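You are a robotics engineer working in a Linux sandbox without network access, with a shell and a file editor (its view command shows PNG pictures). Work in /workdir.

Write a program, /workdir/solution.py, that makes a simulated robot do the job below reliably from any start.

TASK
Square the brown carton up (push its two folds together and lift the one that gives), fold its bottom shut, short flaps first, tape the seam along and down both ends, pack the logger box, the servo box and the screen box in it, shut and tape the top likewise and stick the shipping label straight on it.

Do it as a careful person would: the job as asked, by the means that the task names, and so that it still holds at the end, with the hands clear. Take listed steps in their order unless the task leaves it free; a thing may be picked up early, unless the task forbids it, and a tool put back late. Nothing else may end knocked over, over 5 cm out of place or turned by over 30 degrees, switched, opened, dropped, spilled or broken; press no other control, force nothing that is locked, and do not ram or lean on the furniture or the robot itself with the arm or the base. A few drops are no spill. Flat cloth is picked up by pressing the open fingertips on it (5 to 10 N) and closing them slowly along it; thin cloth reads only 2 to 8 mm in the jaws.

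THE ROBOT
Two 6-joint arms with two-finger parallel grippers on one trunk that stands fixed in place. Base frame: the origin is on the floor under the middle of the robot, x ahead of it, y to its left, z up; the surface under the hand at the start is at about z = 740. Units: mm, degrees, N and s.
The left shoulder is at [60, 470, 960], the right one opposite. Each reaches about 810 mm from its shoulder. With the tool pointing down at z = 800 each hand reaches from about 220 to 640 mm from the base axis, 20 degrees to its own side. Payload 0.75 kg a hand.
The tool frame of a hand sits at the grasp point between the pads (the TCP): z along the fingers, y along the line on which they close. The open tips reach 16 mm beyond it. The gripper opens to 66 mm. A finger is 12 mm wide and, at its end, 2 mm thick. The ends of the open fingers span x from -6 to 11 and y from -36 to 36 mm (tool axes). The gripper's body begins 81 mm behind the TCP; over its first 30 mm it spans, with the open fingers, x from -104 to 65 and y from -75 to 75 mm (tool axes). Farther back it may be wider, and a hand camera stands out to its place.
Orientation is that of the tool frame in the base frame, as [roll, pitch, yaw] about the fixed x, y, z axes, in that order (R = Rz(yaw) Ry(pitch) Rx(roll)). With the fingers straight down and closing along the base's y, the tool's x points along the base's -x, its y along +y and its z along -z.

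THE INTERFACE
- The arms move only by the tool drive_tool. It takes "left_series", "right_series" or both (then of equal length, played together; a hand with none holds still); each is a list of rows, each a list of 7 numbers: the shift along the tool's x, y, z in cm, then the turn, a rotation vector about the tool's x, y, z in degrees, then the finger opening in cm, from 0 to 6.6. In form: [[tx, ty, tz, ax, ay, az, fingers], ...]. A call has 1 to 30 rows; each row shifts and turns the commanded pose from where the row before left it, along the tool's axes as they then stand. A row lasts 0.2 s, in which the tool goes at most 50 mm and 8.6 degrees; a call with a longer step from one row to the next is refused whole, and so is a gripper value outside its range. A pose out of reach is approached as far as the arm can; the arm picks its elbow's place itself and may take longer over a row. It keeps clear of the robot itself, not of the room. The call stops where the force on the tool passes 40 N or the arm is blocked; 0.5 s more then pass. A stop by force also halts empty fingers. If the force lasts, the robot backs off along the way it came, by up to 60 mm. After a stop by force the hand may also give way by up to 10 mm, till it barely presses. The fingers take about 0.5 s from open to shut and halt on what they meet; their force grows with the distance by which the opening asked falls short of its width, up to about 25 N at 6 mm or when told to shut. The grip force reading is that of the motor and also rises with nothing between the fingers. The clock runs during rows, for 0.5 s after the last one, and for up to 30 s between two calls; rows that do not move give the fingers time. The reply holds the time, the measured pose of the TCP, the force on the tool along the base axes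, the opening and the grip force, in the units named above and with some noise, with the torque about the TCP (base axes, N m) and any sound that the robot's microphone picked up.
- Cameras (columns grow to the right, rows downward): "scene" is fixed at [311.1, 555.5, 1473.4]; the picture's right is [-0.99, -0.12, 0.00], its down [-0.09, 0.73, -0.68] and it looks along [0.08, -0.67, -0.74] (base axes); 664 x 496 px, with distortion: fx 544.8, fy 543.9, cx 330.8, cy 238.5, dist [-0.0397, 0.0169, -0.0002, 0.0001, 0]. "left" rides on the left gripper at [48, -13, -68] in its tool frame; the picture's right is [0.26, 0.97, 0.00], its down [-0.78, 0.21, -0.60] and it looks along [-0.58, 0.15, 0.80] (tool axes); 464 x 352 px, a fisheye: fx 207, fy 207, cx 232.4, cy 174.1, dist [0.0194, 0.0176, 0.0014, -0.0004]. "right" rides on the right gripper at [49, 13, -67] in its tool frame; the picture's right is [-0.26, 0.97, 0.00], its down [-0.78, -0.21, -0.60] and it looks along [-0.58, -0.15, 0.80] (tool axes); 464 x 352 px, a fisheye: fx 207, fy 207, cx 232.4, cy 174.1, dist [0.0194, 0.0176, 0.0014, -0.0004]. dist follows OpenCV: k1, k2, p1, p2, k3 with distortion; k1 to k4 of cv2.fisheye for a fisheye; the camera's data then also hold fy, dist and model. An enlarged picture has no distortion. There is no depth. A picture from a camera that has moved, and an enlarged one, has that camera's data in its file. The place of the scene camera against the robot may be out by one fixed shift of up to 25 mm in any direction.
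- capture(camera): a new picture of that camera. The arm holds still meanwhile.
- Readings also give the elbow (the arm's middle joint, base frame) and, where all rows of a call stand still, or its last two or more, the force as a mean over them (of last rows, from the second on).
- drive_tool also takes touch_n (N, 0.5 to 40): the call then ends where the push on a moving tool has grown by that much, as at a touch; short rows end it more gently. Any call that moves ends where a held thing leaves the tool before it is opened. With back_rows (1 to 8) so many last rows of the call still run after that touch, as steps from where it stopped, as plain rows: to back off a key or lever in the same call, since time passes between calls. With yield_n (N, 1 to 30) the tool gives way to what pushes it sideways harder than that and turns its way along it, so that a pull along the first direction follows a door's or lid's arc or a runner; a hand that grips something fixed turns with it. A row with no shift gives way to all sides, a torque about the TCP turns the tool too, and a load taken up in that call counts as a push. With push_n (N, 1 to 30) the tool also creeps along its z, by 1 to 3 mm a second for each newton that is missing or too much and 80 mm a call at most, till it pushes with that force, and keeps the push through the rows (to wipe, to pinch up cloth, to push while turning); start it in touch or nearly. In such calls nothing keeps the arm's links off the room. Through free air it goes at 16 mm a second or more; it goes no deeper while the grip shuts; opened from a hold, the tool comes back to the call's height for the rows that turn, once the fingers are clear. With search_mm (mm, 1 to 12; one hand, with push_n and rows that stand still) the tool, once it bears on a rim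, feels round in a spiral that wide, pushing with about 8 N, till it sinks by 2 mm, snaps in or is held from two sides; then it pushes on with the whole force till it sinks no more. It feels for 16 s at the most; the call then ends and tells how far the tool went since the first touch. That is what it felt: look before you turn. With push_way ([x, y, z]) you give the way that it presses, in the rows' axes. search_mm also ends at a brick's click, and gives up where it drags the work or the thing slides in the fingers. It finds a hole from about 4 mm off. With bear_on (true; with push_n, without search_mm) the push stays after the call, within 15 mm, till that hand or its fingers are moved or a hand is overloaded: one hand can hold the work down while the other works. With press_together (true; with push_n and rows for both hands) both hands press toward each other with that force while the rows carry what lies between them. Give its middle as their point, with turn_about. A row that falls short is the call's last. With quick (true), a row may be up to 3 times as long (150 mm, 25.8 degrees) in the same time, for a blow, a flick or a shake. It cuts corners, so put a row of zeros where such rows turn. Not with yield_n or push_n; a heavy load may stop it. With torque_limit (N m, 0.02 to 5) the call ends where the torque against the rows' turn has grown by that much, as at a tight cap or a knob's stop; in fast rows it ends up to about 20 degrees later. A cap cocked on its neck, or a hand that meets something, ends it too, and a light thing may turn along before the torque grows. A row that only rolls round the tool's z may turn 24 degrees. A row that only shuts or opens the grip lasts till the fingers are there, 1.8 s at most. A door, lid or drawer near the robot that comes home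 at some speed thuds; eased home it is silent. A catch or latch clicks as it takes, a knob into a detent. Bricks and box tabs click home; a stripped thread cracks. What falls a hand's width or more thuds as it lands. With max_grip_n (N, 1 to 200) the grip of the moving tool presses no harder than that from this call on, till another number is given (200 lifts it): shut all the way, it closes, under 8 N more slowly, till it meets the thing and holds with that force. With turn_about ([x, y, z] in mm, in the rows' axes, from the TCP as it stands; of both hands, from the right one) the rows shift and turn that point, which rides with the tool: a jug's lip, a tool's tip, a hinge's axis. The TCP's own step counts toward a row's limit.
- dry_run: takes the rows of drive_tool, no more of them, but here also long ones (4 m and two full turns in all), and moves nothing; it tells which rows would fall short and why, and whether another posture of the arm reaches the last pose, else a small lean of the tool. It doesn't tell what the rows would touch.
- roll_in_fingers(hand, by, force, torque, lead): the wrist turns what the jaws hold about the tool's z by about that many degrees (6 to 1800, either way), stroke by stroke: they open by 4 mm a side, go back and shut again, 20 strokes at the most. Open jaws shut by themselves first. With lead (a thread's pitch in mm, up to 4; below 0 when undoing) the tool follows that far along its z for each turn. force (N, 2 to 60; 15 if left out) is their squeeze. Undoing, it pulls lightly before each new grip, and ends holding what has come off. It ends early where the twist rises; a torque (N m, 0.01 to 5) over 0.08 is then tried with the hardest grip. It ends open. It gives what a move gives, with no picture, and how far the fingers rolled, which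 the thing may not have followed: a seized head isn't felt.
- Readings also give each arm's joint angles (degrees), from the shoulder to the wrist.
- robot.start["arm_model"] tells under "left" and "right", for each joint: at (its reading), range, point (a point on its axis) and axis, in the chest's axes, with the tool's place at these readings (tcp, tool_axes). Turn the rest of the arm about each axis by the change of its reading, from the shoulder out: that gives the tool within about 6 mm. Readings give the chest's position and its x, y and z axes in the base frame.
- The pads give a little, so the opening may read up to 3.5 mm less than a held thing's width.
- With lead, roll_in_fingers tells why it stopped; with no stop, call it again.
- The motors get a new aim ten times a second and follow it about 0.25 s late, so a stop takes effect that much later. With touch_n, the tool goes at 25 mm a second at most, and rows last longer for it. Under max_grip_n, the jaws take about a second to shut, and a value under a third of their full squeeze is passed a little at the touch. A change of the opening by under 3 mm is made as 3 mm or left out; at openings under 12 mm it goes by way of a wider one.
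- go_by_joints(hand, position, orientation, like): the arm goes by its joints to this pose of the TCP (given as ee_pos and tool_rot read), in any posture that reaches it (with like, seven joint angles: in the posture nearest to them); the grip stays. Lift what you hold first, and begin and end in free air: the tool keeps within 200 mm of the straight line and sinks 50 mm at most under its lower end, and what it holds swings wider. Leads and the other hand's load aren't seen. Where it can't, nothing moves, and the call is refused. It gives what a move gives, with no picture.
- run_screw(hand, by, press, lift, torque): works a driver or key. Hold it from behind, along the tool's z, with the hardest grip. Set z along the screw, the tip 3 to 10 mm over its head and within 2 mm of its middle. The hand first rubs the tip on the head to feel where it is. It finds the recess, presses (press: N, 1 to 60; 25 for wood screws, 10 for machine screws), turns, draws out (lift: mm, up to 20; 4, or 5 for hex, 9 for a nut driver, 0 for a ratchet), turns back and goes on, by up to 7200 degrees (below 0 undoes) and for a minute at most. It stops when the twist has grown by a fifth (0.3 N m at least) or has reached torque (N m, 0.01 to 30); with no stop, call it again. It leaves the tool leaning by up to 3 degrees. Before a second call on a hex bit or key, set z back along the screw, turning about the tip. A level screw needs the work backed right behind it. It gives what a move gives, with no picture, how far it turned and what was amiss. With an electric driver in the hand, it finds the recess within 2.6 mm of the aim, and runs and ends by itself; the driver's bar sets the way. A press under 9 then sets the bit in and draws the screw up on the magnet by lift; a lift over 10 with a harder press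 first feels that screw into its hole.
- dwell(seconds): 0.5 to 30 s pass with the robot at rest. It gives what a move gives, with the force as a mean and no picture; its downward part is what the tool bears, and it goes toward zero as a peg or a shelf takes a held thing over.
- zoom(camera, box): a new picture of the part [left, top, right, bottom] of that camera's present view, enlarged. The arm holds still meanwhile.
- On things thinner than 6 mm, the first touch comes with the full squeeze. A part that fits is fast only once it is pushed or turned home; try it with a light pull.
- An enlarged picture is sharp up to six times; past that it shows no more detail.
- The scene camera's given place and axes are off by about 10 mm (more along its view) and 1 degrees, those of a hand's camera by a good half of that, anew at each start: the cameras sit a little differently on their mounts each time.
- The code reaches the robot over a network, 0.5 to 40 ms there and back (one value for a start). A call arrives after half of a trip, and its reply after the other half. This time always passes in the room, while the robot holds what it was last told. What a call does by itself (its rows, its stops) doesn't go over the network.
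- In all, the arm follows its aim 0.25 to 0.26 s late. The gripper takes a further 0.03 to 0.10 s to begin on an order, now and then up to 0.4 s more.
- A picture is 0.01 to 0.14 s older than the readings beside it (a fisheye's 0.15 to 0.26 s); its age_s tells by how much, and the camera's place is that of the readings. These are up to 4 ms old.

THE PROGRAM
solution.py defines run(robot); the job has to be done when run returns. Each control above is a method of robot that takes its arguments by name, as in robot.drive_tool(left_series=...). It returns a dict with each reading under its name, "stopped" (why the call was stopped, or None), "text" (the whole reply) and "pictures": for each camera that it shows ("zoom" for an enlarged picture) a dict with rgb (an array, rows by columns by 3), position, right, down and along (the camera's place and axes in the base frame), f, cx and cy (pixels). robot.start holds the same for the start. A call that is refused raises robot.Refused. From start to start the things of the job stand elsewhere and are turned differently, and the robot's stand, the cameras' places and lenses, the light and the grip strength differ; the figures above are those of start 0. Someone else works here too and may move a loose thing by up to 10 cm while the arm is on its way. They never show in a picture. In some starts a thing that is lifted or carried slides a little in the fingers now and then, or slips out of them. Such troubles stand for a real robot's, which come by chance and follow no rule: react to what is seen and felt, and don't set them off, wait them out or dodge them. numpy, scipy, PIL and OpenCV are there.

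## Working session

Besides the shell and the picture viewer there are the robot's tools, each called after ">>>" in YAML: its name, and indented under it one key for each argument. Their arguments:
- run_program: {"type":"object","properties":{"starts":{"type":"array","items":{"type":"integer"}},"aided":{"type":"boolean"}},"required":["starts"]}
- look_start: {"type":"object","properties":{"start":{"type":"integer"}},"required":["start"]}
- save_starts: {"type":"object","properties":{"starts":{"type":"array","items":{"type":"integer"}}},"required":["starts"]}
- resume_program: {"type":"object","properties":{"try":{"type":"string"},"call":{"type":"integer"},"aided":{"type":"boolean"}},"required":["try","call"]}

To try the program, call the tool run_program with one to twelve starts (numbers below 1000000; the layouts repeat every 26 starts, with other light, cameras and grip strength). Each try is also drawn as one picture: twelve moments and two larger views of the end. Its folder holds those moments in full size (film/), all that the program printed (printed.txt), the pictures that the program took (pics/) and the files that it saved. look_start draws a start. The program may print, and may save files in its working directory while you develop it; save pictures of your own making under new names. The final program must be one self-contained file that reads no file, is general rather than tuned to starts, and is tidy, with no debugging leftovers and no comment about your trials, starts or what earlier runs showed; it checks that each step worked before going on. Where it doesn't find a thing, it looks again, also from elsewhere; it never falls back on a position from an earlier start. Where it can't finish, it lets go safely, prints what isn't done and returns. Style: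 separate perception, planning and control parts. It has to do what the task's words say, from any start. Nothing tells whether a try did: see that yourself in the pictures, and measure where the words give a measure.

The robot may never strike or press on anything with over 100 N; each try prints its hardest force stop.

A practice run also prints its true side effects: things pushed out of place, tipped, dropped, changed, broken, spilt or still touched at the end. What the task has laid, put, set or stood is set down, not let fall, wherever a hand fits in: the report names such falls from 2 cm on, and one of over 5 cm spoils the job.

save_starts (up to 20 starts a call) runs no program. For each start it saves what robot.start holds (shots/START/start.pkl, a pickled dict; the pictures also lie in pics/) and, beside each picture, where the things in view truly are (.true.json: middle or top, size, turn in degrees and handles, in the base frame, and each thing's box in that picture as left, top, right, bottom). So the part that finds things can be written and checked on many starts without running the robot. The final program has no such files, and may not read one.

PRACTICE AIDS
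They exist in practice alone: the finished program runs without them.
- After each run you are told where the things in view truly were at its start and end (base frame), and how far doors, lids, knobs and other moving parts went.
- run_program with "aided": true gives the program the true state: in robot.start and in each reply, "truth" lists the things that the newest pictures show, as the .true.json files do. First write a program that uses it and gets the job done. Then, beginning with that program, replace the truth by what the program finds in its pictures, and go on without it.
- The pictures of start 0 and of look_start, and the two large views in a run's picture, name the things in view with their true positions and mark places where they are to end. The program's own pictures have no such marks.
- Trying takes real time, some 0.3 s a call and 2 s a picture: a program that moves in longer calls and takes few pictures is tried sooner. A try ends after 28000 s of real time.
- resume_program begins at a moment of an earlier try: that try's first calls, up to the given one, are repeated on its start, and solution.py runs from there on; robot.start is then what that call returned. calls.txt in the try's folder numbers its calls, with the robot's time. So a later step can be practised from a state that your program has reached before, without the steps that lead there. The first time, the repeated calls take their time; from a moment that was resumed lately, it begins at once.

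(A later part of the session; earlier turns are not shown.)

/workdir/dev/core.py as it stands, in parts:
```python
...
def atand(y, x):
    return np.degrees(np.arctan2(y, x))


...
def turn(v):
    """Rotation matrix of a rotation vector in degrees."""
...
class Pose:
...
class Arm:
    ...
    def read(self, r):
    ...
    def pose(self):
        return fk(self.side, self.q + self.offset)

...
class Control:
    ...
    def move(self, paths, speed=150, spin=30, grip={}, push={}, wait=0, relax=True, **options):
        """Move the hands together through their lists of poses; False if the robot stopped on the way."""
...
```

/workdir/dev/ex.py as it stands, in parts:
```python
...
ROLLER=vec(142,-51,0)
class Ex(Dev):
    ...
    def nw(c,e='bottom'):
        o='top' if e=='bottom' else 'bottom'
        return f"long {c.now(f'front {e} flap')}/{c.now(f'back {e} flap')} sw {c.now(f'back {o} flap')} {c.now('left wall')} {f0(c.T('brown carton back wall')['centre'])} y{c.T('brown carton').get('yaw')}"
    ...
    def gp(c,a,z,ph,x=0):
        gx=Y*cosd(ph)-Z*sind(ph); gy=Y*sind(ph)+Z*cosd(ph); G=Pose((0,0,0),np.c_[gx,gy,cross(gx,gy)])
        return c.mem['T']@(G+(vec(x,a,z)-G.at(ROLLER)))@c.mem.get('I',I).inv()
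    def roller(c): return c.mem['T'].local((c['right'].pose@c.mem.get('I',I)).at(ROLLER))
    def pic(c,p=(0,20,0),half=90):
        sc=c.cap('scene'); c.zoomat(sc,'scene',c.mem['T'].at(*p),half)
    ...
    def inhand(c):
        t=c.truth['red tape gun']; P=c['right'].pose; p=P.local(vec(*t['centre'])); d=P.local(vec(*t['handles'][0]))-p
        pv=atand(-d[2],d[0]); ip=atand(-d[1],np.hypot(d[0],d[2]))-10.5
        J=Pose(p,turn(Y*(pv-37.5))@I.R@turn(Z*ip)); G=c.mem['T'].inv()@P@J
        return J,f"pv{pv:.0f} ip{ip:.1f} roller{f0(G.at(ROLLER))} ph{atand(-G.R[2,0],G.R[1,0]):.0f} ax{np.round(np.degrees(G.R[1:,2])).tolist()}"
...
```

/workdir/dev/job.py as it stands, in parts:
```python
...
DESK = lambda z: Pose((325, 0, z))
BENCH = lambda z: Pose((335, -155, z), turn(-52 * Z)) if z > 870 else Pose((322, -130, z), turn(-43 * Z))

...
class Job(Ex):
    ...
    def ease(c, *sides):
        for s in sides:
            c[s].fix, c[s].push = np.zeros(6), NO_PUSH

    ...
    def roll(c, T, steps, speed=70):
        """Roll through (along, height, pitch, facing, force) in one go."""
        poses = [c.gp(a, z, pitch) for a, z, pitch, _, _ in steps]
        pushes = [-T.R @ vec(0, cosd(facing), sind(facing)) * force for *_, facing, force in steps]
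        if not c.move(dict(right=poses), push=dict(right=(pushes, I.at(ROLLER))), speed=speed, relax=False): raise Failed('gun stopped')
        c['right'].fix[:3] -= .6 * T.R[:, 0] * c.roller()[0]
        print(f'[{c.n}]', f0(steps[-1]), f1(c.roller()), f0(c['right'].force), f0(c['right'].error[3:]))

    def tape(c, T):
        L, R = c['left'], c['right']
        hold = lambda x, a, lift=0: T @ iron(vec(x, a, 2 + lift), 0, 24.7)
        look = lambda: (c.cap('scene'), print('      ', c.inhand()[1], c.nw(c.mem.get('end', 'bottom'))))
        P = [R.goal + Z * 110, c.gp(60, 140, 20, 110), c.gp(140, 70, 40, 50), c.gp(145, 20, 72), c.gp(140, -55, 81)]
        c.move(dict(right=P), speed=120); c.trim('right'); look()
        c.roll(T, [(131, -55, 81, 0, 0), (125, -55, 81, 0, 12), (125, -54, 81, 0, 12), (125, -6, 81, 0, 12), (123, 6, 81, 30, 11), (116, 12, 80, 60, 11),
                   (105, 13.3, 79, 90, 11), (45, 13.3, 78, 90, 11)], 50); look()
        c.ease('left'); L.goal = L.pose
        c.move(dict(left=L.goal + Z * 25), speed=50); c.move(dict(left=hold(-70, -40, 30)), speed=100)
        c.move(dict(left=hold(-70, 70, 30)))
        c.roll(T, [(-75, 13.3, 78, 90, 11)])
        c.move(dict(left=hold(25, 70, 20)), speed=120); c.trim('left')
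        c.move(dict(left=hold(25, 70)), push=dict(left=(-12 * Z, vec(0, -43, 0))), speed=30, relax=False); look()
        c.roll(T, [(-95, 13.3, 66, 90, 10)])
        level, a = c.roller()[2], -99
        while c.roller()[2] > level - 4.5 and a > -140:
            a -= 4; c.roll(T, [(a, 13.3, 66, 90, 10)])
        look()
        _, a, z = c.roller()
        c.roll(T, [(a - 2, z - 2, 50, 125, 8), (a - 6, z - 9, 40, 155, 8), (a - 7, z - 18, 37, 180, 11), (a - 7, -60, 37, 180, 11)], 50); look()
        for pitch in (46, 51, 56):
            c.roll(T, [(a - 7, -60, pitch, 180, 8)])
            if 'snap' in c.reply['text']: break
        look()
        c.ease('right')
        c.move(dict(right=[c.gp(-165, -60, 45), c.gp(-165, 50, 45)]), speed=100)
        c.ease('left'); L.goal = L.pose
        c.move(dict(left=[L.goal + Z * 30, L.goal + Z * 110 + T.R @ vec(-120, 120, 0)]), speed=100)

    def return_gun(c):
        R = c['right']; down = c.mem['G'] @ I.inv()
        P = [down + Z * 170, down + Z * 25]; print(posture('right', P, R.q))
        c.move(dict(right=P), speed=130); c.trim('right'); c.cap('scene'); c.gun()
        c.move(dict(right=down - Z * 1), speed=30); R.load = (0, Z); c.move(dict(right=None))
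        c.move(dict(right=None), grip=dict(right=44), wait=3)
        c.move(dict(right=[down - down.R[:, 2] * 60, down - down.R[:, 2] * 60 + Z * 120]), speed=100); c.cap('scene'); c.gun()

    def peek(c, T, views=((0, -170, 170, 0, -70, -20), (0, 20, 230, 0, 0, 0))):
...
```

```bash
cd /workdir; cat dev/dbg.py dev/ex.py; cat solution.py; cat dev/shapes.py dev/hand.py
```

```text
import pickle,glob,os
from core import *
from base import Cam
np.set_printoptions(precision=1, suppress=True, linewidth=220)
CAL={0:dict(left=vec(-.34,-.56,.92,1.23,-.91,-4.4),right=vec(-.1,-.19,.09,-.15,.94,4.3))}
def f0(a): return '['+' '.join(f'{x:.0f}' for x in a)+']'
def f1(a): return '['+' '.join(f'{x:.1f}' for x in a)+']'
class Dev(Control):
    def __init__(s,robot,st=None):
        super().__init__(robot); s.n=0; s.mem={}; s.truth={}
        if st in CAL:
            for h in SIDES: s[h].offset=CAL[st][h]; s[h].goal=s[h].pose
        if robot.start.get('clock',1)>0:
            best=1e9
            for f in sorted(glob.glob('/workdir/runs/*/st2.pkl'),key=os.path.getmtime)[-40:]:
                with open(f,'rb') as fh:
                    while True:
                        try: e=pickle.load(fh)
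                        except Exception: break
                        d=abs(e['clock']-s.reply['clock'])+np.abs(e['pos']-s.key()).sum()*.1
                        if d<=best: best=d; t=e
            print('resumed; match',round(best,2),'call',t['n'])
            s.arms,s.mem,s.n,s.truth=t['arms'],t['mem'],t['n'],t['truth']
        for a in s.arms.values():
            if not hasattr(a,'push'): a.push=(np.zeros(3),16*Z)
        s.upd(robot.start)
    def key(s): return np.r_[s.reply['left_ee_pos'],s.reply['right_ee_pos']]
    def upd(s,r):
        for t in r.get('truth',[]) or []: s.truth[t['name']]=t
    def call(s,name,**k):
        s.n+=1; r=super().call(name,**k); s.upd(r)
        if r.get('stopped'): print(f'[{s.n}] STOP',r['stopped'][:110])
        for l in r['text'].split('\n'):
            if any(w in l for w in('sound','heard','microph','short')): print(f'[{s.n}] >>',l[:200])
        return r
    def done(s):
        with open('st2.pkl','ab') as f: pickle.dump(dict(clock=s.reply['clock'],pos=s.key(),arms=s.arms,mem=s.mem,n=s.n,truth=s.truth),f)
    def cap(s,c):
        r=s.call('capture',camera=c); s.done(); return Cam(r['pictures'][c])
    def zoom(s,c,box):
        r=s.call('zoom',camera=c,box=[int(b) for b in box]); s.done(); return Cam(r['pictures']['zoom'])
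    def zoomat(s,cam,c,P,half):
        u=cam.proj(P)[0]; H,W=cam.rgb.shape[:2]; hx=half; hy=half*.75
        u=np.clip(u,[hx,hy],[W-hx,H-hy])
        return s.zoom(c,[u[0]-hx,u[1]-hy,u[0]+hx,u[1]+hy])
    def T(s,n): return s.truth[n]
    def now(s,n): return s.truth.get('brown carton '+n,{}).get('now',np.nan)
    def show(s,tag='',hs=SIDES):
        print(f'[{s.n}] {tag}',*[f'| {h[0].upper()} {f0(s[h].pose.p)} e{f0(s[h].error)} F{f0(s[h].force)} g{s[h].gap:.0f}' for h in hs])
    def carton(s):
        t=s.truth; c=t.get('brown carton',{}); bw=t.get('brown carton back wall',{}).get('centre',[]); g=lambda n:f'{s.now(n):.0f}'
        print(f"     C {f0(c.get('centre',[]))} y{c.get('yaw')} t{c.get('tilt')} bw{f0(bw)} ang {g('left wall')}/{g('right wall')} bot(f,r,b,l)",*[g(w+' bottom flap') for w in('front','right','back','left')],' top',*[g(w+' top flap') for w in('front','right','back','left')])
    def gun(s,tag=''):
        t=s.truth['red tape gun']; P=s['right'].pose
        print(f"     gun {tag} c{f0(t['centre'])} y{t['yaw']} t{t['tilt']} in hand: c{f0(P.local(vec(*t['centre'])))} h{f0(P.local(vec(*t['handles'][0])))}")
    def box(s,cam='scene'):
        from shapes import carton_slabs,WALLS
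        r=s.call('capture',camera=cam); s.done(); T={t['name']:t for t in r['truth']}
        nm=[('brown carton' if (w,p)==('front','wall') else f'brown carton {w} {p}') for w in WALLS for p in('wall','bottom flap','top flap')]
        th=[T[n]['now'] if 'back' not in n else 180-T[n]['now'] for n in nm[3::3] if n in T][0]
        fl=[T.get(n,{}).get('now',0) for n in nm[1::3]+nm[2::3]]
        S=carton_slabs(th,fl); A=np.array([x[0].p for x,n in zip(S,nm) if n in T]); B=np.array([T[n]['centre'] for n in nm if n in T])
        Rm=Rotation.align_vectors(B-B.mean(0),A-A.mean(0))[0].as_matrix(); P=Pose(B.mean(0)-Rm@A.mean(0),Rm)
        print(f"     box {f0(P.p)} u{np.round(Rm[:,0],2).tolist()} v{np.round(Rm[:,1],2).tolist()} th{th:.0f} bot(f,r,b,l)",*[f"{T[n]['now']:.0f}" if n in T else '-' for n in nm[1::3]],'top',*[f"{T[n]['now']:.0f}" if n in T else '-' for n in nm[2::3]],f'res {np.abs(P.at(A)-B).max():.1f}')
        return P
def tip(p,Rm): return Pose(p-Rm[:,2]*16,Rm)
from dbg import *
I=Pose((-42,18,23),np.c_[(-cosd(37.5),0,sind(37.5)),Y,(-sind(37.5),0,-cosd(37.5))])
ROLLER=vec(142,-51,0)
class Ex(Dev):
    def top(c,end=-1):
        B=c.box(); w=B.R[:,2]*np.sign(B.R[0,2]+.3*B.R[1,2]*-1); c.mem['T']=Pose(B.at(0,end*45.5,0),axes(Z,x=w)); c.done(); return c.mem['T']
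    def nw(c,e='bottom'):
        o='top' if e=='bottom' else 'bottom'
        return f"long {c.now(f'front {e} flap')}/{c.now(f'back {e} flap')} sw {c.now(f'back {o} flap')} {c.now('left wall')} {f0(c.T('brown carton back wall')['centre'])} y{c.T('brown carton').get('yaw')}"
    def hold(c,x,a,z,e=24.5,gap=66):
        Rm=axes(X*cosd(e)-Z*sind(e),x=Y); return c.mem['T']@Pose(vec(x,a,z+2)-Rm@vec(0,-(gap/2+2),16),Rm)
    def gp(c,a,z,ph,x=0):
        gx=Y*cosd(ph)-Z*sind(ph); gy=Y*sind(ph)+Z*cosd(ph); G=Pose((0,0,0),np.c_[gx,gy,cross(gx,gy)])
        return c.mem['T']@(G+(vec(x,a,z)-G.at(ROLLER)))@c.mem.get('I',I).inv()
    def roller(c): return c.mem['T'].local((c['right'].pose@c.mem.get('I',I)).at(ROLLER))
    def pic(c,p=(0,20,0),half=90):
        sc=c.cap('scene'); c.zoomat(sc,'scene',c.mem['T'].at(*p),half)
    def fetch(c):
        R=c['right']; t=c.T('red tape gun'); G=Pose(t['centre'],turn(Z*t['yaw'])); H=Pose((-42,-17,-4),axes(-Z,y=Y)); c.mem['G']=G
        c.jump('right',G@H+Z*150,vec(0,0,0,0,90,0)); c.move(dict(right=G@H+Z*50),grip=dict(right=44)); c.trim('right')
        c.move(dict(right=G@H),speed=50); c.trim('right'); c.move(dict(right=None),grip=dict(right=0),wait=4)
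        R.load=(.33,I.at(25,-5,0)); c.move(dict(right=R.goal+Z*150),speed=50); c.cap('scene'); c.gun()
    def clamp(c,T,gap,tau=12,z=-25): return {h:T@tip(vec(0,SIGN[h]*(113.5+gap+6*sind(tau)),z),axes(-SIGN[h]*Y*cosd(tau)-Z*sind(tau),x=-Z)) for h in SIDES}
    def steer(c,T,end,tau=14):
        clamp=lambda T,g:c.clamp(T,g,tau); P=[T+Z*20]+[(T.toward(end,k/6))+Z*20 for k in range(1,7)]
        for h in SIDES:
            m,q=posture(h,[clamp(p,0)[h] for p in [T]+P]); print(h,m,q); c.jump(h,clamp(T,25)[h]+Z*120,q)
        c.move(clamp(T,12),grip=dict(left=66,right=66)); c.trim(*SIDES); c.move(clamp(T,0),speed=30)
        for p in [T]+P:
            for h in SIDES: c[h].push=(-SIGN[h]*p.R[:,1]*10,16*Z)
            c.move(clamp(p,0),speed=100,relax=False)
        c.move(clamp(end,0),speed=50); c.show('down')
        for h in SIDES: c[h].push=(0*Z,16*Z)
        c.move(clamp(end,0),speed=50); c.move(clamp(end,14),speed=80); c.move({h:c[h].goal+Z*140 for h in SIDES})
    def iron(c,way,psi,e,s,a,lift=0):
        Rm=axes(X*cosd(e)-Z*sind(e),x=Y)
        p=Y*a+way*X*(76.75-75*sind(psi)+1.75*cosd(psi))+Z*(75*cosd(psi)+1.75*sind(psi)+lift)
        return c.mem['T']@Pose(p-Rm@vec(0,-(35+.4*s),16-s),Rm)
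    def shut(c,a,e='bottom',rest=45):
        L=c['left']
        P=[c.iron(1,30,37,14,a,25),c.iron(1,30,37,14,a,5)]; c.move(dict(left=P)); c.trim('left')
        far=c.iron(1,58,37,14,a); T=c.mem['T']
        x0=T.local(far.at(0,-35,16))[0]
        def tp(x,z,e): return c.hold(x,a,z,e)
        steps=[(c.iron(1,40,37,14,a),4),(c.iron(1,49,37,14,a),4),(far,5),(tp(x0+6,28,35),7),(tp(x0+10,19,32),8),(tp(x0+11,9,28),9),(tp(x0+11,0,24.7),10)]
        for p,f in steps:
            L.push=(-Z*f,vec(0,-43,0)); c.follow(dict(left=[p]),speed=50,most=8); print(f0(T.local(L.pose.at(0,-35,16))),c.nw(e),f0(L.force),f1(L.error),f0(L.fix[:3]))
    def inhand(c):
        t=c.truth['red tape gun']; P=c['right'].pose; p=P.local(vec(*t['centre'])); d=P.local(vec(*t['handles'][0]))-p
        pv=atand(-d[2],d[0]); ip=atand(-d[1],np.hypot(d[0],d[2]))-10.5
        J=Pose(p,turn(Y*(pv-37.5))@I.R@turn(Z*ip)); G=c.mem['T'].inv()@P@J
        return J,f"pv{pv:.0f} ip{ip:.1f} roller{f0(G.at(ROLLER))} ph{atand(-G.R[2,0],G.R[1,0]):.0f} ax{np.round(np.degrees(G.R[1:,2])).tolist()}"
    def go(c,p,**k):
        while not c.move(p,**k) and 'left the tool' in c.reply['stopped']: p={h:(q[-1] if isinstance(q,list) else q) for h,q in p.items()}
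    def carry(c,T,end,h='right'):
        opts=[]
        for side in (1,-1):
            for sx in (1,-1):
                g=tip(vec(side*76.75,0,40),axes(-Z,x=sx*Y)); P=[(T.toward(end,k/4))@g for k in range(5)]
                opts.append((*posture(h,[P[0]+Z*80]+P),g,side,sx))
        m,q,g,*o=max(opts,key=lambda o:o[0]); print('carry',m,q,o)
        c.jump(h,T@g+Z*110,q); c.move({h:T@g+Z*50},grip={h:36}); c.trim(h); c.move({h:T@g},speed=80); c.trim(h)
        c.move({h:None},grip={h:1},wait=5); c.show('pinched',[h]); print(c[h].gap,c[h].squeeze)
        c[h].load=(.09,g.local(vec(0,0,-45)))
        c.move({h:[T@g+Z*15]+[(T.toward(end,k/4))@g+Z*15 for k in range(1,5)]},speed=80); c.trim(h); c.box()
        c[h].load=(0,Z); c.move({h:end@g},speed=40); c.move({h:None},grip={h:30},wait=3); c.move({h:end@g+Z*100},speed=100)
def hand(T,h,way,a,b,z,g,be,off=0):
    b,be,off=b*way,be*way,off*way
    n=SIGN[h]*Y; up=Z*cosd(be)+X*sind(be)
    return T@tip(vec(b,SIGN[h]*a,z)+off*cross(Y,up),axes(-up*cosd(g)-n*sind(g),x=-n))
PATH=[(135,56,56,32,-38,66),(116,56,55,30,-38,66),(106,57,54,28,-38,66),(95,58,49,26,-38,66),(85,60,44,24,-38,66),(77,61,35,22,-38,66),(70,62,27,20,-38,66),(66,62,18,20,-38,66),(63,62,8,20,-38,66),(60,63,-3,20,-38,66),
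      (58,67,-4,20,-40,60),(57,71,-4,20,-41,50),(56,73,-4,20,-42,40),(55,73,-4,20,-43,29),(54,73,-4,20,-44,19),(52,73,-4,20,-46,9)]
import sys; sys.path.insert(0,'/workdir/dev')
from job import *
def run(robot):
    c=Job(robot,0); R=c['right']; rng=np.random.default_rng(1); D=[]
    for i in range(220):
        z=rng.choice([906,832]); th=rng.uniform(20,55); x=rng.uniform(300,400); y=rng.uniform(-170,-70); ph=rng.uniform(35,50); a=-132
        c.mem['T']=Pose((x,y,z),turn(-th*Z))
        P=[R.sent,c.gp(-100,13,66),c.gp(a,-10,ph),c.gp(a,-62,ph)]
        q=R.q
        for p in P[1:]:
            q=ik('right',p,q,None) if q is not None else None
        if q is None: continue
        rows=[[*(p.local(q.p)/10).tolist(),*rotvec(p.R.T@q.R).tolist(),0] for p,q in zip(P,P[1:])]
        t=robot.dry_run(right_series=rows)['text']; D.append((z,th,x,y,ph,q,t[:200]))
    pickle.dump(D,open('D.pkl','wb'))
"""models of the things"""
from core import *

BOARD, FLAP = 3.5, 75.0
WALLS = ('front', 'right', 'back', 'left')


def carton_slabs(skew=90., flaps=np.zeros(8)):
    """(pose, half size) of each wall, its bottom flap and its top flap; x runs along the carton, y to its top."""
    d = vec(cosd(skew), 0, sind(skew)) * 75
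    hinges = [-110 * X - d, 110 * X - d, 110 * X + d, -110 * X + d]
    slabs = []
    for i in range(4):
        a, b = hinges[i], hinges[(i + 1) % 4]
        along = unit(b - a)
        inward = cross(along, Y)
        length, height = norm(b - a) / 2, (45.5, 41.7)[i % 2]
        middle = (a + b - inward * BOARD) / 2
        slabs.append((Pose(middle, np.c_[along, Y, inward]), vec(length, height, BOARD / 2)))
        for end, fold in ((-Y, flaps[i]), (Y, flaps[i + 4])):
            out = end * cosd(fold) + inward * sind(fold)
            slabs.append((Pose(middle + end * height + out * FLAP / 2, np.c_[along, out, cross(along, out)]),
                          vec(length - BOARD, FLAP / 2, BOARD / 2)))
    return slabs
from core import *
from scipy.spatial import ConvexHull
from shapes import *
def boxv(x,y,z): return np.array([(a,b,c) for a in x for b in y for c in z],float)
def samples(V,step=1.5):
    H=ConvexHull(V); out=[]
    for s in H.simplices:
        a,b,c=V[s]; n=int(max(norm(b-a),norm(c-a),norm(c-b))/step)+1
        i,j=np.meshgrid(np.arange(n+1),np.arange(n+1)); m=i+j<=n
        out.append(a+np.outer(i[m]/n,b-a)+np.outer(j[m]/n,c-a))
    P=np.vstack(out); return P[np.unique((P/step*1.5).round(),axis=0,return_index=True)[1]]
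FINGER=samples(np.vstack([boxv((-3.5,8.5),(0,2),[16]),boxv((-21,23),(4,20),[-29]),boxv((-28,28),(6.5,28),[-52]),boxv((-19,19),(7,28),[-81])]))
RAIL=samples(np.vstack([boxv((-8,8),(-75,75),[-71]),boxv((-22,22),(-75,75),(-83,-106))]),3); BODY=samples(boxv((-35,30),(-28,28),(-106,-230)),4)
EYE=samples(boxv((20,65),(-24,-2),(-76,-100)),3); D405=samples(np.vstack([boxv([-104],(-25,25),[-102]),boxv([-116],(-25,25),[-125]),boxv([-72],(-25,25),[-146]),boxv([-62],(-25,25),[-122])]),3)
def parts(side,gap):
    m=vec(1,-1,1)
    return dict(fp=FINGER+Y*gap/2,fm=(FINGER+Y*gap/2)*m,rail=RAIL,body=BODY,eye=EYE*(1 if side=='left' else m),d405=D405)
def sdf(P,slab):
    d=np.abs(slab[0].local(P))-slab[1]
    return np.linalg.norm(np.maximum(d,0),axis=1)+np.minimum(d.max(1),0)
NAMES=[f'{w}.{p}' for w in WALLS for p in ('wall','bot','top')]
def near(side,pose,gap,slabs,names=NAMES,lim=8):
    out={}
    for k,P in parts(side,gap).items():
        W=pose.at(P)
        for n,s in zip(names,slabs):
            d=sdf(W,s); i=d.argmin()
            if d[i]<lim: out[k,n]=(round(float(d[i]),1),P[i].round().astype(int).tolist())
    return out
def placed(B,flaps,skew=90): return [(B@p,h) for p,h in carton_slabs(skew,flaps)]
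from scipy.spatial import cKDTree
def cyl(c,r,z): return np.array([(c[0]+r*cosd(a),c[1]+r*sind(a),k) for a in range(0,360,15) for k in z])
GUN=dict(roll=samples(cyl((38,7.5),55,(-25,25)),3),handle=samples(boxv((-153,-23),(-27,-7),(-20,20)),3),roller=samples(cyl((142,-51),11.5,(-25,25)),2),
  blade=samples(boxv((122,132),(-38,-30),(-25,25)),2),plate=samples(np.array([(a,b,k) for a,b in((-40,-25),(-40,35),(70,35),(147,-46),(140,-57),(60,-25)) for k in(-29,-26)],float),3))
def cloud(side,pose,gap): return {k:pose.at(v) for k,v in parts(side,gap).items()}
def apart(A,B):
    return min((round(float(cKDTree(a).query(b[::3])[0].min())),k,l) for k,a in A.items() for l,b in B.items())
```

```bash
cd /workdir; for r in 017 025 036 077 079; do echo "=== $r"; cat runs/${r}_start0/solution.py; done; cat tmp/s10.py
```

```text
=== 017
import sys; sys.path.insert(0,'/workdir/dev')
from dbg import *
def run(robot):
    c=Dev(robot,0); L,R=c['left'],c['right']; K=[]
    tip=lambda p,Rm:Pose(p-Rm[:,2]*16,Rm)
    now=lambda: c.now('left wall')
    bw=c.T('brown carton back wall'); a=vec(*bw['pivot'])-vec(*c.T('brown carton left wall')['centre']); u=unit(a*vec(1,1,0)); v=cross(Z,u); o=vec(*bw['centre'][:2],740)-150*u
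    P=lambda a,z,w=0: o+u*a+v*w+Z*z
    tl,tr=48,47
    RL=axes(u*sind(tl)-Z*cosd(tl),x=-v); RR=axes(-u*sind(tr)-Z*cosd(tr),x=-v)
    def log():
        pv=vec(*c.T('brown carton back wall')['pivot']); tp=R.pose.at(0,0,16)
        for A in (L,R): K.append((A.side,A.q,ik(A.side,A.sent,A.q),A.force,A.moment))
        pickle.dump(K,open('K.pkl','wb'))
        return f"{R.force@u:.0f}/{L.force@u:.0f},z{tp[2]-pv[2]:.1f},u{(tp-pv)@u:.0f}:{now()}"
    c.jump('left',tip(P(-130,100),RL)); c.jump('right',tip(P(280,100),RR))
    c.move(dict(left=tip(P(-116,12),RL),right=tip(P(275,12),RR)),grip=dict(left=0,right=0)); c.trim(*SIDES); c.cap('scene')
    c.move(dict(left=tip(P(-116,-2),RL),right=tip(P(275,-2),RR)),speed=30); c.show('down')
    z0=R.pose.at(0,0,16)[2]-740; print('tip on table',z0,L.pose.at(0,0,16)[2]-740)
    hz=z0+7.5
    c.move(dict(right=tip(P(267,hz),RR)),speed=30); c.trim('right',tol=.6)
    out=[]
    for d in range(0,-60,-3):
        for A in (L,R): A.fix[:3]-=.5*v*(A.error[:3]@v)
        R.fix[2]-=.5*R.error[2]
        c.move(dict(right=tip(P(260+d,hz),RR),left=L.goal+u*(1.5 if d<-8 else 0)),speed=30,relax=False); out.append(log())
        if R.force@u>27 or now()>5: break
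    print(*out); c.show('pushed'); out=[]
    for k in range(8):
        c.move(dict(right=R.goal+Z*3),speed=30,relax=False); out.append(log())
    print(*out); c.show('lifted'); c.mem.update(u=u,v=v,o=o); c.cap('scene'); c.carton()
    if now()<5: return
    th=now(); t=R.pose.at(0,0,16); H=t-150*(u*cosd(th)+Z*sind(th))
    L.fix[:]=0; R.fix[:]=0; Lp=L.pose-Z*3
    for th in range(15,100,10):
        c.move(dict(right=tip(H+(150-8)*(u*cosd(th)+Z*sind(th)),RR),left=Lp),speed=40,relax=False); print(th,log(),f0(R.force),f0(R.error))
    c.cap('scene'); c.carton()
    c.move(dict(right=R.goal+Z*15+u*25),speed=30); c.carton()
    c.call('dwell',seconds=3);c.cap('scene'); c.carton()
    c.call('dwell',seconds=20);c.cap('scene'); c.carton()
=== 025
import sys; sys.path.insert(0,'/workdir/dev')
from dbg import *
import time
def run(robot):
    c=Dev(robot,0); L,R=c['left'],c['right']; u,v=c.mem['u'],c.mem['v']
    tip=lambda p,Rm:Pose(p-Rm[:,2]*16,Rm)
    now=lambda: c.now('left wall')
    c.cap('scene'); th=now(); t=R.pose.at(0,0,16); H=t-150*(u*cosd(th)+Z*sind(th)); print(H,th)
    c.move(dict(left=[L.goal-u*15+Z*15,L.goal-u*120+Z*250]))
    def at(th,r=143):
        tl=np.interp(th,[90,140],[47,5]); return tip(H+r*(u*cosd(th)+Z*sind(th)),axes(-u*sind(tl)-Z*cosd(tl),x=-v))
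    def back(top):
        out=[]
        for th in range(top,25,-10):
            c.move(dict(right=at(th,min(143+(top-th)*.7,165))),speed=60,relax=False); out.append(f'{th}:{now()}')
        print(' back',*out)
    for top in (120,):
        for th in range(100,171,10):
            c.move(dict(right=at(th)),speed=40,relax=False); print(th,now(),f0(R.force),f0(R.error),f0(c.T('brown carton')['centre']))
        c.cap('scene'); c.carton(); back(170)
    c.cap('scene'); c.carton()
=== 036
import sys; sys.path.insert(0,'/workdir/dev')
from dbg import *
def run(robot):
    c=Dev(robot,0); L,R=c['left'],c['right']
    c.move(dict(right=R.goal+vec(0,-100,200),left=L.goal+Z*60))
    B=c.box(); u,v,w=B.R.T
    t=unit(Z-Y)
    def hold(B,gap,tau=8): return {h:B@tip(vec(-SIGN[h]*(113.5+gap+6*sind(tau)),0,25),axes(SIGN[h]*X*cosd(tau)-t*sind(tau),x=-t)) for h in SIDES}
    up=B+Z*80; end=Pose((320,0,740+120.5+35),np.c_[-Y,-Z,X])
    P=[up]+[up.toward(end,k/8) for k in range(1,9)]
    for h in SIDES:
        m,q=posture(h,[hold(p,0)[h] for p in [B]+P]); print(h,m,q); c.jump(h,hold(B,25)[h]+Z*90,q)
    c.move(hold(B,12),grip=dict(left=66,right=66)); c.trim(*SIDES); c.move(hold(B,0),speed=30)
    for h in SIDES: c[h].push=(SIGN[h]*u*10,16*Z)
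    c.move(hold(B,0),speed=30); c.show(f'clamped')
    c.move({h:[hold(p,0)[h] for p in P] for h in SIDES},speed=100,spin=30); c.show('up'); c.box()
    end=end-Z*35
    c.move(hold(end,0),speed=50); c.show('down'); c.box()
    for h in SIDES: c[h].push=(0*u,16*Z)
    c.move(hold(end,0),speed=50); c.move(hold(end,30),speed=80); B=c.box(); u,v,w=B.R.T
    def arc(H,n):
        def at(phi):
            r=np.interp(phi,[0,90,135],[62,62,50]); d=Z*cosd(phi)+n*sind(phi); o=Z*sind(phi)-n*cosd(phi); a=np.interp(phi,[0,45,90,135],[82,50,42,28])
            return tip(H+d*r+o*np.interp(phi,[45,90],[2.5,6]),axes(-Z*cosd(a)+n*sind(a),x=-n))
        return at
    A=dict(left=arc(B.at(-111.75,-41.7,0),u),right=arc(B.at(111.75,-41.7,0),-u))
    for h in SIDES: print(posture(h,[A[h](p) for p in range(-20,140,20)],c[h].q))
    c.move({h:A[h](-15) for h in SIDES},grip=dict(left=56,right=56)); c.trim(*SIDES); c.cap('scene')
    nw=lambda:f"{c.now('left bottom flap')}/{c.now('right bottom flap')}"
    for p in range(0,146,9):
        ok=c.follow({h:[A[h](p)] for h in SIDES},speed=60); print(p,nw(),c.now('left wall'),f0(L.force),f0(R.force),f0(L.fix[:3]),f0(R.fix[:3]))
        if not ok or max(L.force[2],R.force[2])>22: break
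    c.box()
    for h in SIDES: c[h].fix[:]=0
    c.move({h:[A[h](q) for q in range(p,50,-15)] for h in SIDES},speed=60)
    c.move({h:c[h].goal+Z*70+SIGN[h]*Y*50 for h in SIDES}); c.box()
=== 077
import sys; sys.path.insert(0,'/workdir/dev')
from job import *
def run(robot):
    c=Job(robot,0); T=c.opening(); c.carry(T,BENCH(T.p[2])); T=c.opening(); c.shut_long_flaps(T); T=c.opening(); c.take_gun()
    c.tape(T); c.return_gun(); c.pic((0,0,0),90); c.opening()
    c.peek(T,((-120,-190,90,0,-100,-20),))
=== 079
import sys; sys.path.insert(0,'/workdir/dev')
from job import *
def run(robot):
    c=Job(robot,0); R=c['right']; rng=np.random.default_rng(1); D=[]
    for i in range(220):
        z=rng.choice([906,832]); th=rng.uniform(20,55); x=rng.uniform(300,400); y=rng.uniform(-170,-70); ph=rng.uniform(35,50); a=-132
        c.mem['T']=Pose((x,y,z),turn(-th*Z))
        P=[R.sent,c.gp(-100,13,66),c.gp(a,-10,ph),c.gp(a,-62,ph)]
        q=R.q
        for p in P[1:]:
            q=ik('right',p,q,None) if q is not None else None
        if q is None: continue
        rows=[[*(p.local(q.p)/10).tolist(),*rotvec(p.R.T@q.R).tolist(),0] for p,q in zip(P,P[1:])]
        t=robot.dry_run(right_series=rows)['text']; D.append((z,th,x,y,ph,q,t[:200]))
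    pickle.dump(D,open('D.pkl','wb'))
import sys; sys.path.insert(0,'/workdir/dev')
from job import *
class C(Job):
    def __init__(s): s.mem={}
c=C()
def qs(h,P):
    m,q=posture(h,P); Q=[]
    if q is None: return -99,0
    for p in P:
        q=ik(h,p,q,None)
        if q is None: return -99,0
        Q.append(q)
    return m,min(q[2] for q in Q)
for z in (906,832):
  out=[]
  for th in (24,30,36,42,48,54):
    for x in (290,305,320,335,350,365,380):
      for y in (-80,-100,-120,-140,-160,-180):
        T=c.mem['T']=Pose((x,y,z),turn(-th*Z))
        if T.at(-78,-113,0)[0]<(190 if z==906 else 175): continue
        pin = lambda angle, off=0: T @ finger(flap_point(-1, angle, 55, -40, off), across(40), -2)
        upright = axes(-Z, x=-Y)
        hook = lambda angle, off=0: T @ finger(flap_point(1, angle, 59, 70, off), upright, 18 * upright[0, 1])
        hold = lambda x,a, lift=0: T @ iron(vec(x, a, 2 + lift), 0, 24.7)
        r=dict(L=qs('left',[pin(45,20)+Z*50,pin(45),pin(90),hold(38,-40,20),hold(38,-40),hold(-70,70,30),hold(25,70)]),
          hook=qs('right',[hook(0,10)+Z*30,hook(0),hook(90)]),
          far=qs('right',[c.gp(140,20,72),c.gp(138,-52,80),c.gp(125,-6,80),c.gp(105,13,79)]),
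          tape=qs('right',[c.gp(105,13,79),c.gp(0,13,78),c.gp(-75,13,78),c.gp(-115,13,66),c.gp(-130,-10,40),c.gp(-130,-56,40),c.gp(-125,-56,56)]))
        body=norm(c.gp(-132,-58,40).at(0,75,-88)-vec(60,-470,900))-228; r['body']=(body,0)
        score=min(body/1.5,r['L'][0],r['hook'][0],r['tape'][0]+4,r['far'][0],(r['far'][1]-35)*1.2,(r['L'][1]-30))
        out.append((round(score),th,x,y,{k:(round(v[0]),round(v[1])) for k,v in r.items()}))
  for o in sorted(out,key=lambda o:-o[0])[:6]: print(z,*o)
```

View /workdir/start0/pics/000_scene.png

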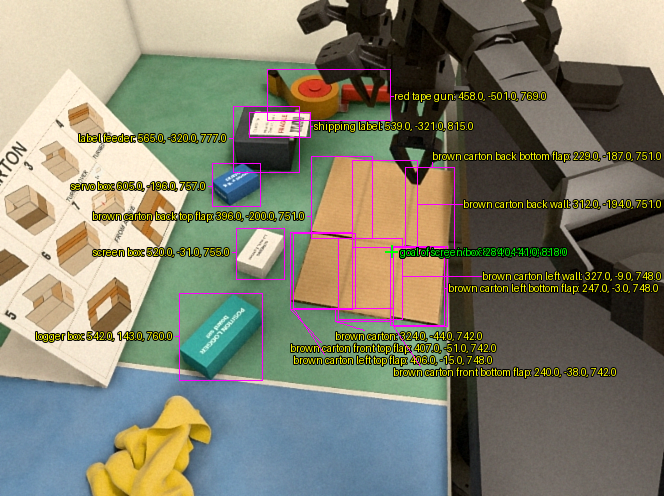

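```bash
cd /workdir; sed -e 's/c.gp(-130,-10,40),c.gp(-130,-56,40),c.gp(-125,-56,56)/c.gp(-130,-10,42),c.gp(-130,-56,42),c.gp(-125,-56,52)/' -e 's/body=norm(c.gp(-132,-58,40).at(0,75,-88)-vec(60,-470,900))-228/body=min(norm(c.gp(-134,zz,42).at(20,43,-127)-vec(58,-488,914)) for zz in (-10,-58))-194/' -e 's/score=min(body\/1.5/score=min(body*1.2/' tmp/s10.py > tmp/s11.py; time python3 tmp/s11.py; cat runs/077_start0/printed.txt | tail -50
```

```text
906 18 54 335 -160 {'L': (19, 52), 'hook': (35, 66), 'far': (31, 51), 'tape': (14, 58), 'body': (25, 0)}
906 12 54 335 -140 {'L': (23, 62), 'hook': (34, 62), 'far': (30, 45), 'tape': (14, 53), 'body': (34, 0)}
906 10 54 335 -180 {'L': (13, 40), 'hook': (37, 71), 'far': (31, 55), 'tape': (15, 62), 'body': (18, 0)}
906 10 54 350 -160 {'L': (17, 50), 'hook': (34, 62), 'far': (29, 43), 'tape': (16, 52), 'body': (32, 0)}
906 9 48 335 -160 {'L': (16, 47), 'hook': (34, 64), 'far': (26, 43), 'tape': (19, 51), 'body': (30, 0)}
906 7 54 350 -180 {'L': (11, 37), 'hook': (35, 66), 'far': (29, 49), 'tape': (17, 56), 'body': (24, 0)}
832 8 54 320 -80 {'L': (8, 87), 'hook': (26, 62), 'far': (22, 50), 'tape': (7, 59), 'body': (19, 0)}
832 8 54 335 -100 {'L': (8, 79), 'hook': (28, 64), 'far': (22, 50), 'tape': (7, 59), 'body': (9, 0)}
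832 6 30 305 -140 {'L': (6, 44), 'hook': (37, 72), 'far': (21, 47), 'tape': (25, 56), 'body': (14, 0)}
832 6 48 320 -80 {'L': (26, 84), 'hook': (26, 59), 'far': (17, 40), 'tape': (10, 52), 'body': (15, 0)}
832 6 48 335 -100 {'L': (22, 76), 'hook': (28, 60), 'far': (17, 40), 'tape': (12, 52), 'body': (9, 0)}
832 6 48 350 -120 {'L': (17, 67), 'hook': (29, 61), 'far': (17, 40), 'tape': (14, 51), 'body': (6, 0)}
[201] >> heard: rip, rip, rip
[201] [45 13 78 90 11] [1.9 46.8 13.6] [14 8 7] [-0 -1 0]
       pv38 ip5.1 roller[0 66 14] ph72 ax[0.0, -0.0] long 90.0/90.0 sw 2.5 90.6 [388 -219 861] y-142.0
[206] >> heard: rip, rip
[206] [-75 13 78 90 11] [0.4 -75.7 13.4] [9 4 5] [-0 -0 0]
       pv38 ip2.0 roller[-1 -67 13] ph76 ax[0.0, -0.0] long 90.0/90.0 sw 3.7 90.6 [389 -220 861] y-142.0
[210] >> heard: rip
[210] [-95 13 66 90 10] [-0.1 -95.7 11.4] [8 2 4] [-0 0 -0]
[211] >> heard: rip
[211] [-103 13 66 90 10] [-1.0 -104.4 11.2] [8 4 1] [-0 0 -0]
[212] [-107 13 66 90 10] [-0.7 -110.5 11.6] [8 5 2] [-1 1 -0]
[213] [-111 13 66 90 10] [0.2 -115.2 11.5] [9 4 2] [-1 1 -0]
[214] [-115 13 66 90 10] [0.1 -119.9 11.5] [9 4 3] [-1 1 -0]
[215] [-119 13 66 90 10] [1.7 -128.3 7.7] [10 5 -1] [-2 2 -1]
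[216] [-123 13 66 90 10] [1.4 -132.1 8.0] [9 4 -1] [-2 2 -1]
[217] [-127 13 66 90 10] [0.4 -135.2 8.8] [9 4 -2] [-2 2 -1]
[218] [-131 13 66 90 10] [-0.8 -139.5 8.6] [9 5 -1] [-2 2 -1]
[219] [-135 13 66 90 10] [-0.4 -144.6 9.0] [8 4 -2] [-2 2 -1]
[220] [-139 13 66 90 10] [-0.2 -149.2 8.9] [8 4 -1] [-2 2 -1]
[221] [-143 13 66 90 10] [0.8 -153.2 8.9] [8 4 0] [-2 2 -1]
       pv38 ip2.2 roller[-1 -143 11] ph66 ax[-1.0, -1.0] long 90.0/90.0 sw 3.8 90.6 [390 -220 861] y-142.0
[223] >> right hand out of reach, approached as far as the arm can: row 14 (row 14: the arm would meet the robot's body; short by 7.0 mm and 2.0 degrees)
[223] [-160 -60 37 180 11] [0.2 -151.6 7.2] [6 -0 -1] [0 -1 -0]
       pv38 ip2.5 roller[-1 -143 14] ph33 ax[0.0, -0.0] long 90.0/90.0 sw 3.9 90.6 [390 -220 861] y-142.0
[225] [-160 -60 46 180 8] [-1.6 -151.4 3.6] [-6 -0 -10] [0 -1 0]
[226] [-160 -60 51 180 8] [-1.3 -148.4 6.5] [-6 -3 -9] [1 -1 0]
[227] [-160 -60 56 180 8] [-1.7 -147.8 4.9] [-5 -2 -10] [1 -1 1]
       pv38 ip2.6 roller[-4 -137 9] ph52 ax[1.0, -1.0] long 90.0/90.0 sw 3.9 90.6 [390 -220 861] y-142.0
[229] >> heard: snap
(np.float64(28.40885618780465), array([-14.1, -12.4, 138.2,  30.6,  20.5, -42.7]))
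Traceback (most recent call last):
  File "solution.py", line 5, in run
    c.tape(T); c.return_gun(); c.pic((0,0,0),90); c.opening()
               ~~~~~~~~~~~~^^
  File "/workdir/dev/job.py", line 217, in return_gun
    c.move(dict(right=P), speed=130); c.trim('right'); c.cap('scene'); c.gun()
                                      ~~~~~~^^^^^^^^^
  File "/workdir/dev/core.py", line 341, in trim
    if not off or not self.move({s: None for s in off}):
                      ~~~~~~~~~^^^^^^^^^^^^^^^^^^^^^^^^
  File "/workdir/dev/core.py", line 296, in move
    plan[s].append((goal, *arm.command(goal, *plan[s][-1][1:3])))
                           ~~~~~~~~~~~^^^^^^^^^^^^^^^^^^^^^^^^^
  File "/workdir/dev/core.py", line 229, in command
    raise Failed(f'the {self.side} hand cannot reach {goal.p.round()}')
core.Failed: the right hand cannot reach [ 412. -521.  787.]
real	0m3.210s
user	0m3.097s
sys	0m0.117s
```

```bash
cd /workdir
python3 - <<'E'
import re
s=open('dev/job.py').read()
a=s.index("        c.roll(T, [(-95, 13.3, 66, 90, 10)])"); b=s.index("    def return_gun")
new='''        c.tape_end(T)

    def tape_end(c, T):
        L, R = c['left'], c['right']
        look = lambda: (c.cap('scene'), print('      ', c.inhand()[1], c.nw(c.mem.get('end', 'bottom'))))
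        c.roll(T, [(-95, 10, 68, 90, 10)])
        level, a = c.roller()[2], -100
        while c.roller()[2] > level - 3.5 and c.roller()[1] > -130:
            a -= 4; c.roll(T, [(a, 10, 68, 90, 10)])
        look()
        _, a, z = c.roller()
        c.roll(T, [(a - 3, z - 3, 56, 110, 8), (a - 7, z - 10, 45, 150, 7), (a - 5, z - 20, 42, 180, 11), (a - 5, -56, 42, 180, 11)], 50); look()
        for pitch in (47, 51, 55):
            c.roll(T, [(a - 5, -56, pitch, 180, 8)])
            if 'snap' in c.reply['text']: break
        look()
        c.ease('right')
        c.move(dict(right=[c.gp(a - 25, -52, 48), c.gp(a - 25, 50, 52)]), speed=100)
        c.ease('left'); L.goal = L.pose
        c.move(dict(left=[L.goal + Z * 30, L.goal + Z * 110 + T.R @ vec(-120, 120, 0)]), speed=100)

'''
s=s[:a]+new+s[b:]
s=s.replace("BENCH = lambda z: Pose((335, -155, z), turn(-52 * Z)) if z > 870 else Pose((322, -130, z), turn(-43 * Z))","BENCH = lambda z: Pose((335, -155, z), turn(-53 * Z)) if z > 870 else Pose((322, -85, z), turn(-50 * Z))")
open('dev/job.py','w').write(s)
E
cat > solution.py <<'E'
import sys; sys.path.insert(0,'/workdir/dev')
from job import *
def run(robot):
    c=Job(robot,0); T=c.mem['T']; print(T.p, c['right'].q)
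    c.tape_end(T); c.pic((0,0,0),90); c.cap('right')
    print(c['right'].q, c.mem['G'].p)
    c.peek(T,((-120,-190,90,0,-100,-20),))
E
grep -n "" runs/077_start0/calls.txt | sed -n '196,206p'
```

```text
196:196 268.8 s drive_tool
197:197 270.5 s drive_tool
198:198 272.8 s drive_tool
199:199 274.7 s drive_tool
200:200 276.0 s drive_tool
201:201 276.0 s capture
202:202 277.6 s drive_tool
203:203 278.2 s drive_tool
204:204 278.9 s drive_tool
205:205 279.7 s drive_tool
206:206 280.4 s drive_tool
```

>>> resume_program:
  try: "077_start0"
  call: 200
  aided: true

```text
start 0: the program crashed; ended at 286 s after 9 calls; force stops 1, the hardest at 45 N; side effects: parcel back bottom is still touched; parcel gun is still touched; picture: runs/080_start0/film.png
truly, at the start (base frame, mm): brown carton middle [324.0, -44.0, 742.0], turned -94.0 degrees; logger box middle [542.0, 143.0, 760.0], turned -27.0 degrees; brown carton inside top [284.0, -41.0, 818.0], turned -94.0 degrees; servo box middle [605.0, -196.0, 757.0], turned 141.0 degrees; screen box middle [520.0, -31.0, 755.0], turned 75.0 degrees; shipping label middle [539.0, -321.0, 815.0], turned -87.0 degrees; brown carton back top flap middle [396.0, -200.0, 751.0], turned to 0.0 degrees (shut 90.0, open 0.0); brown carton back wall middle [312.0, -194.0, 751.0], turned to 178.0 degrees (shut 90.0, open 0.0); brown carton back bottom flap middle [229.0, -187.0, 751.0], turned to 0.0 degrees (shut 90.0, open 0.0); brown carton front top flap middle [407.0, -51.0, 742.0], turned to 0.0 degrees (shut 90.0, open 0.0); label feeder middle [565.0, -320.0, 777.0], turned -87.0 degrees; brown carton left top flap middle [406.0, -15.0, 748.0], turned to 0.0 degrees (shut 90.0, open 0.0); brown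 carton left wall middle [327.0, -9.0, 748.0], turned to 2.0 degrees (shut 90.0, open 0.0); brown carton front bottom flap middle [240.0, -38.0, 742.0], turned to 0.0 degrees (shut 90.0, open 0.0); brown carton left bottom flap middle [247.0, -3.0, 748.0], turned to 0.0 degrees (shut 90.0, open 0.0); red tape gun middle [458.0, -501.0, 769.0], turned 3.0 degrees
truly, at the end (base frame, mm): brown carton middle [293.0, -101.0, 861.0], turned -142.0 degrees; logger box middle [542.0, 143.0, 760.0], turned -27.0 degrees; servo box middle [605.0, -196.0, 757.0], turned 141.0 degrees; screen box middle [520.0, -31.0, 755.0], turned 75.0 degrees; shipping label middle [539.0, -321.0, 815.0], turned -87.0 degrees; brown carton left bottom flap middle [400.0, -115.0, 903.0], turned to 89.7 degrees (shut 90.0, open 0.0); red tape gun middle [170.0, -283.0, 1033.0], turned 35.0 degrees; brown carton back bottom flap middle [366.0, -190.0, 907.0], turned to 90.0 degrees (shut 90.0, open 0.0); brown carton left wall middle [430.0, -92.0, 861.0], turned to 90.6 degrees (shut 90.0, open 0.0); brown carton front bottom flap middle [317.0, -131.0, 907.0], turned to 90.0 degrees (shut 90.0, open 0.0); brown carton back wall middle [390.0, -220.0, 861.0], turned to 89.4 degrees (shut 90.0, open 0.0); brown carton right bottom flap middle [283.0, -206.0, 903.0], turned to 89.7 degrees (shut 90.0, open 0.0); brown carton left top flap middle [430.0, -92.0, 781.0], turned to 0.0 degrees (shut 90.0, open 0.0); brown carton right wall middle [254.0, -230.0, 861.0], turned to 90.6 degrees (shut 90.0, open 0.0); brown carton front top flap middle [294.0, -101.0, 778.0], turned to 1.4 degrees (shut 90.0, open 0.0); label feeder middle [565.0, -320.0, 777.0], turned -87.0 degrees
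truly, parts that move: brown carton back top flap turns from 90 (shut) to 0 (open) degrees: 0 at the start, 0 to 0 on the way, 0 at the end; brown carton back wall turns from 90 (shut) to 0 (open) degrees: 178 at the start, 89.4 to 178 on the way, 89.4 at the end; brown carton back bottom flap turns from 90 (shut) to 0 (open) degrees: 0 at the start, 0 to 90 on the way, 90 at the end; brown carton front top flap turns from 90 (shut) to 0 (open) degrees: 0 at the start, 0 to 1.7 on the way, 1.4 at the end; brown carton left top flap turns from 90 (shut) to 0 (open) degrees: 0 at the start, 0 to 0 on the way, 0 at the end; brown carton left wall turns from 90 (shut) to 0 (open) degrees: 2 at the start, 2 to 90.6 on the way, 90.6 at the end; brown carton front bottom flap turns from 90 (shut) to 0 (open) degrees: 0 at the start, 0 to 90 on the way, 90 at the end; brown carton left bottom flap turns from 90 (shut) to 0 (open) degrees: 0 at the start, 0 to 89.7 on the way, 89.7 at the end
resumed; match 0.1 call 209
[ 340.1 -159.   906.5] [ 23.7  -8.3 104.8  52.9  89.6  62.1]
[210] >> heard: rip
[210] [-95 10 68 90 10] [-0.5 -93.6 11.4] [7 3 6] [0 -0 -0]
[211] [-104 10 68 90 10] [0.0 -102.6 11.5] [8 4 5] [0 -0 0]
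[212] >> heard: rip
[212] [-108 10 68 90 10] [-0.7 -107.8 11.4] [8 4 4] [-0 -0 0]
[213] [-112 10 68 90 10] [0.1 -112.4 11.5] [8 4 3] [-0 -0 0]
[214] [-116 10 68 90 10] [0.1 -116.1 11.4] [9 4 4] [-0 -0 0]
[215] [-120 10 68 90 10] [0.1 -123.8 10.5] [7 3 2] [-1 1 -0]
[216] [-124 10 68 90 10] [2.4 -132.6 4.8] [9 4 -2] [-1 2 -1]
       pv38 ip2.2 roller[1 -122 7] ph68 ax[-0.0, -1.0] long 90.0/90.0 sw 3.7 90.6 [390 -220 861] y-142.0
[218] STOP stopped in row 17 (right hand): the force on the tool passed its limit at 45 N (the readings are from after th
Traceback (most recent call last):
  File "solution.py", line 5, in run
    c.tape_end(T); c.pic((0,0,0),90); c.cap('right')
    ~~~~~~~~~~^^^
  File "/workdir/dev/job.py", line 209, in tape_end
    c.roll(T, [(a - 3, z - 3, 56, 110, 8), (a - 7, z - 10, 45, 150, 7), (a - 5, z - 20, 42, 180, 11), (a - 5, -56, 42, 180, 11)], 50); look()
    ~~~~~~^^^^^^^^^^^^^^^^^^^^^^^^^^^^^^^^^^^^^^^^^^^^^^^^^^^^^^^^^^^^^^^^^^^^^^^^^^^^^^^^^^^^^^^^^^^^^^^^^^^^^^^^^^^^^^^^^^^^^^^^^^^
  File "/workdir/dev/job.py", line 180, in roll
    if not c.move(dict(right=poses), push=dict(right=(pushes, I.at(ROLLER))), speed=speed, relax=False): raise Failed('gun stopped')
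                                                                                                         ^^^^^^^^^^^^^^^^^^^^^^^^^^^
core.Failed: gun stopped
```

```bash
cd /workdir; ls runs/080_start0/film runs/080_start0/pics; python3 - <<'E'
import pickle,sys
sys.path.insert(0,'dev')
from job import *
f=open('runs/080_start0/st2.pkl','rb')
while True:
    try: e=pickle.load(f)
    except: break
    R=e['arms']['right']; T=e['mem']['T']; G=T.inv()@R.pose@I
    print(e['n'],f0(R.q),f1(G.at(ROLLER)),round(atand(-G.R[2,0],G.R[1,0])),f0(R.force),f1(R.moment))
E
```

```text
runs/080_start0/film:
00_275s.png
01_275s.png
02_275s.png
03_282s.png
04_282s.png
05_282s.png
06_282s.png
07_282s.png
08_282s.png
09_286s.png
10_286s.png
11_286s.png

runs/080_start0/pics:
246_scene.json
246_scene.png
210 [20 -21 120 56 86 50] [-0.5 -93.6 11.4] 68 [7 3 6] [-0.0 -0.1 0.2]
211 [19 -22 120 56 87 50] [0.0 -102.6 11.5] 68 [8 4 5] [0.3 -0.3 -0.2]
212 [19 -23 121 55 88 50] [-0.7 -107.8 11.4] 68 [8 4 4] [0.3 -0.2 -0.2]
213 [18 -24 122 55 88 50] [0.1 -112.4 11.5] 68 [8 4 3] [0.3 -0.2 -0.2]
214 [18 -25 122 55 88 50] [0.1 -116.1 11.4] 68 [9 4 4] [0.2 -0.2 -0.2]
215 [17 -26 123 55 89 51] [0.1 -123.8 10.5] 69 [7 3 2] [-0.0 0.0 -0.2]
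216 [17 -26 124 55 90 51] [2.4 -132.6 4.8] 70 [9 4 -2] [0.1 0.1 -0.2]
217 [17 -26 124 55 90 51] [2.4 -132.6 4.8] 70 [9 4 -2] [0.1 0.1 -0.2]
218 [-10 -48 157 64 100 0] [-17.6 -120.4 -3.5] 35 [0 1 -5] [0.0 -0.1 -0.3]
```

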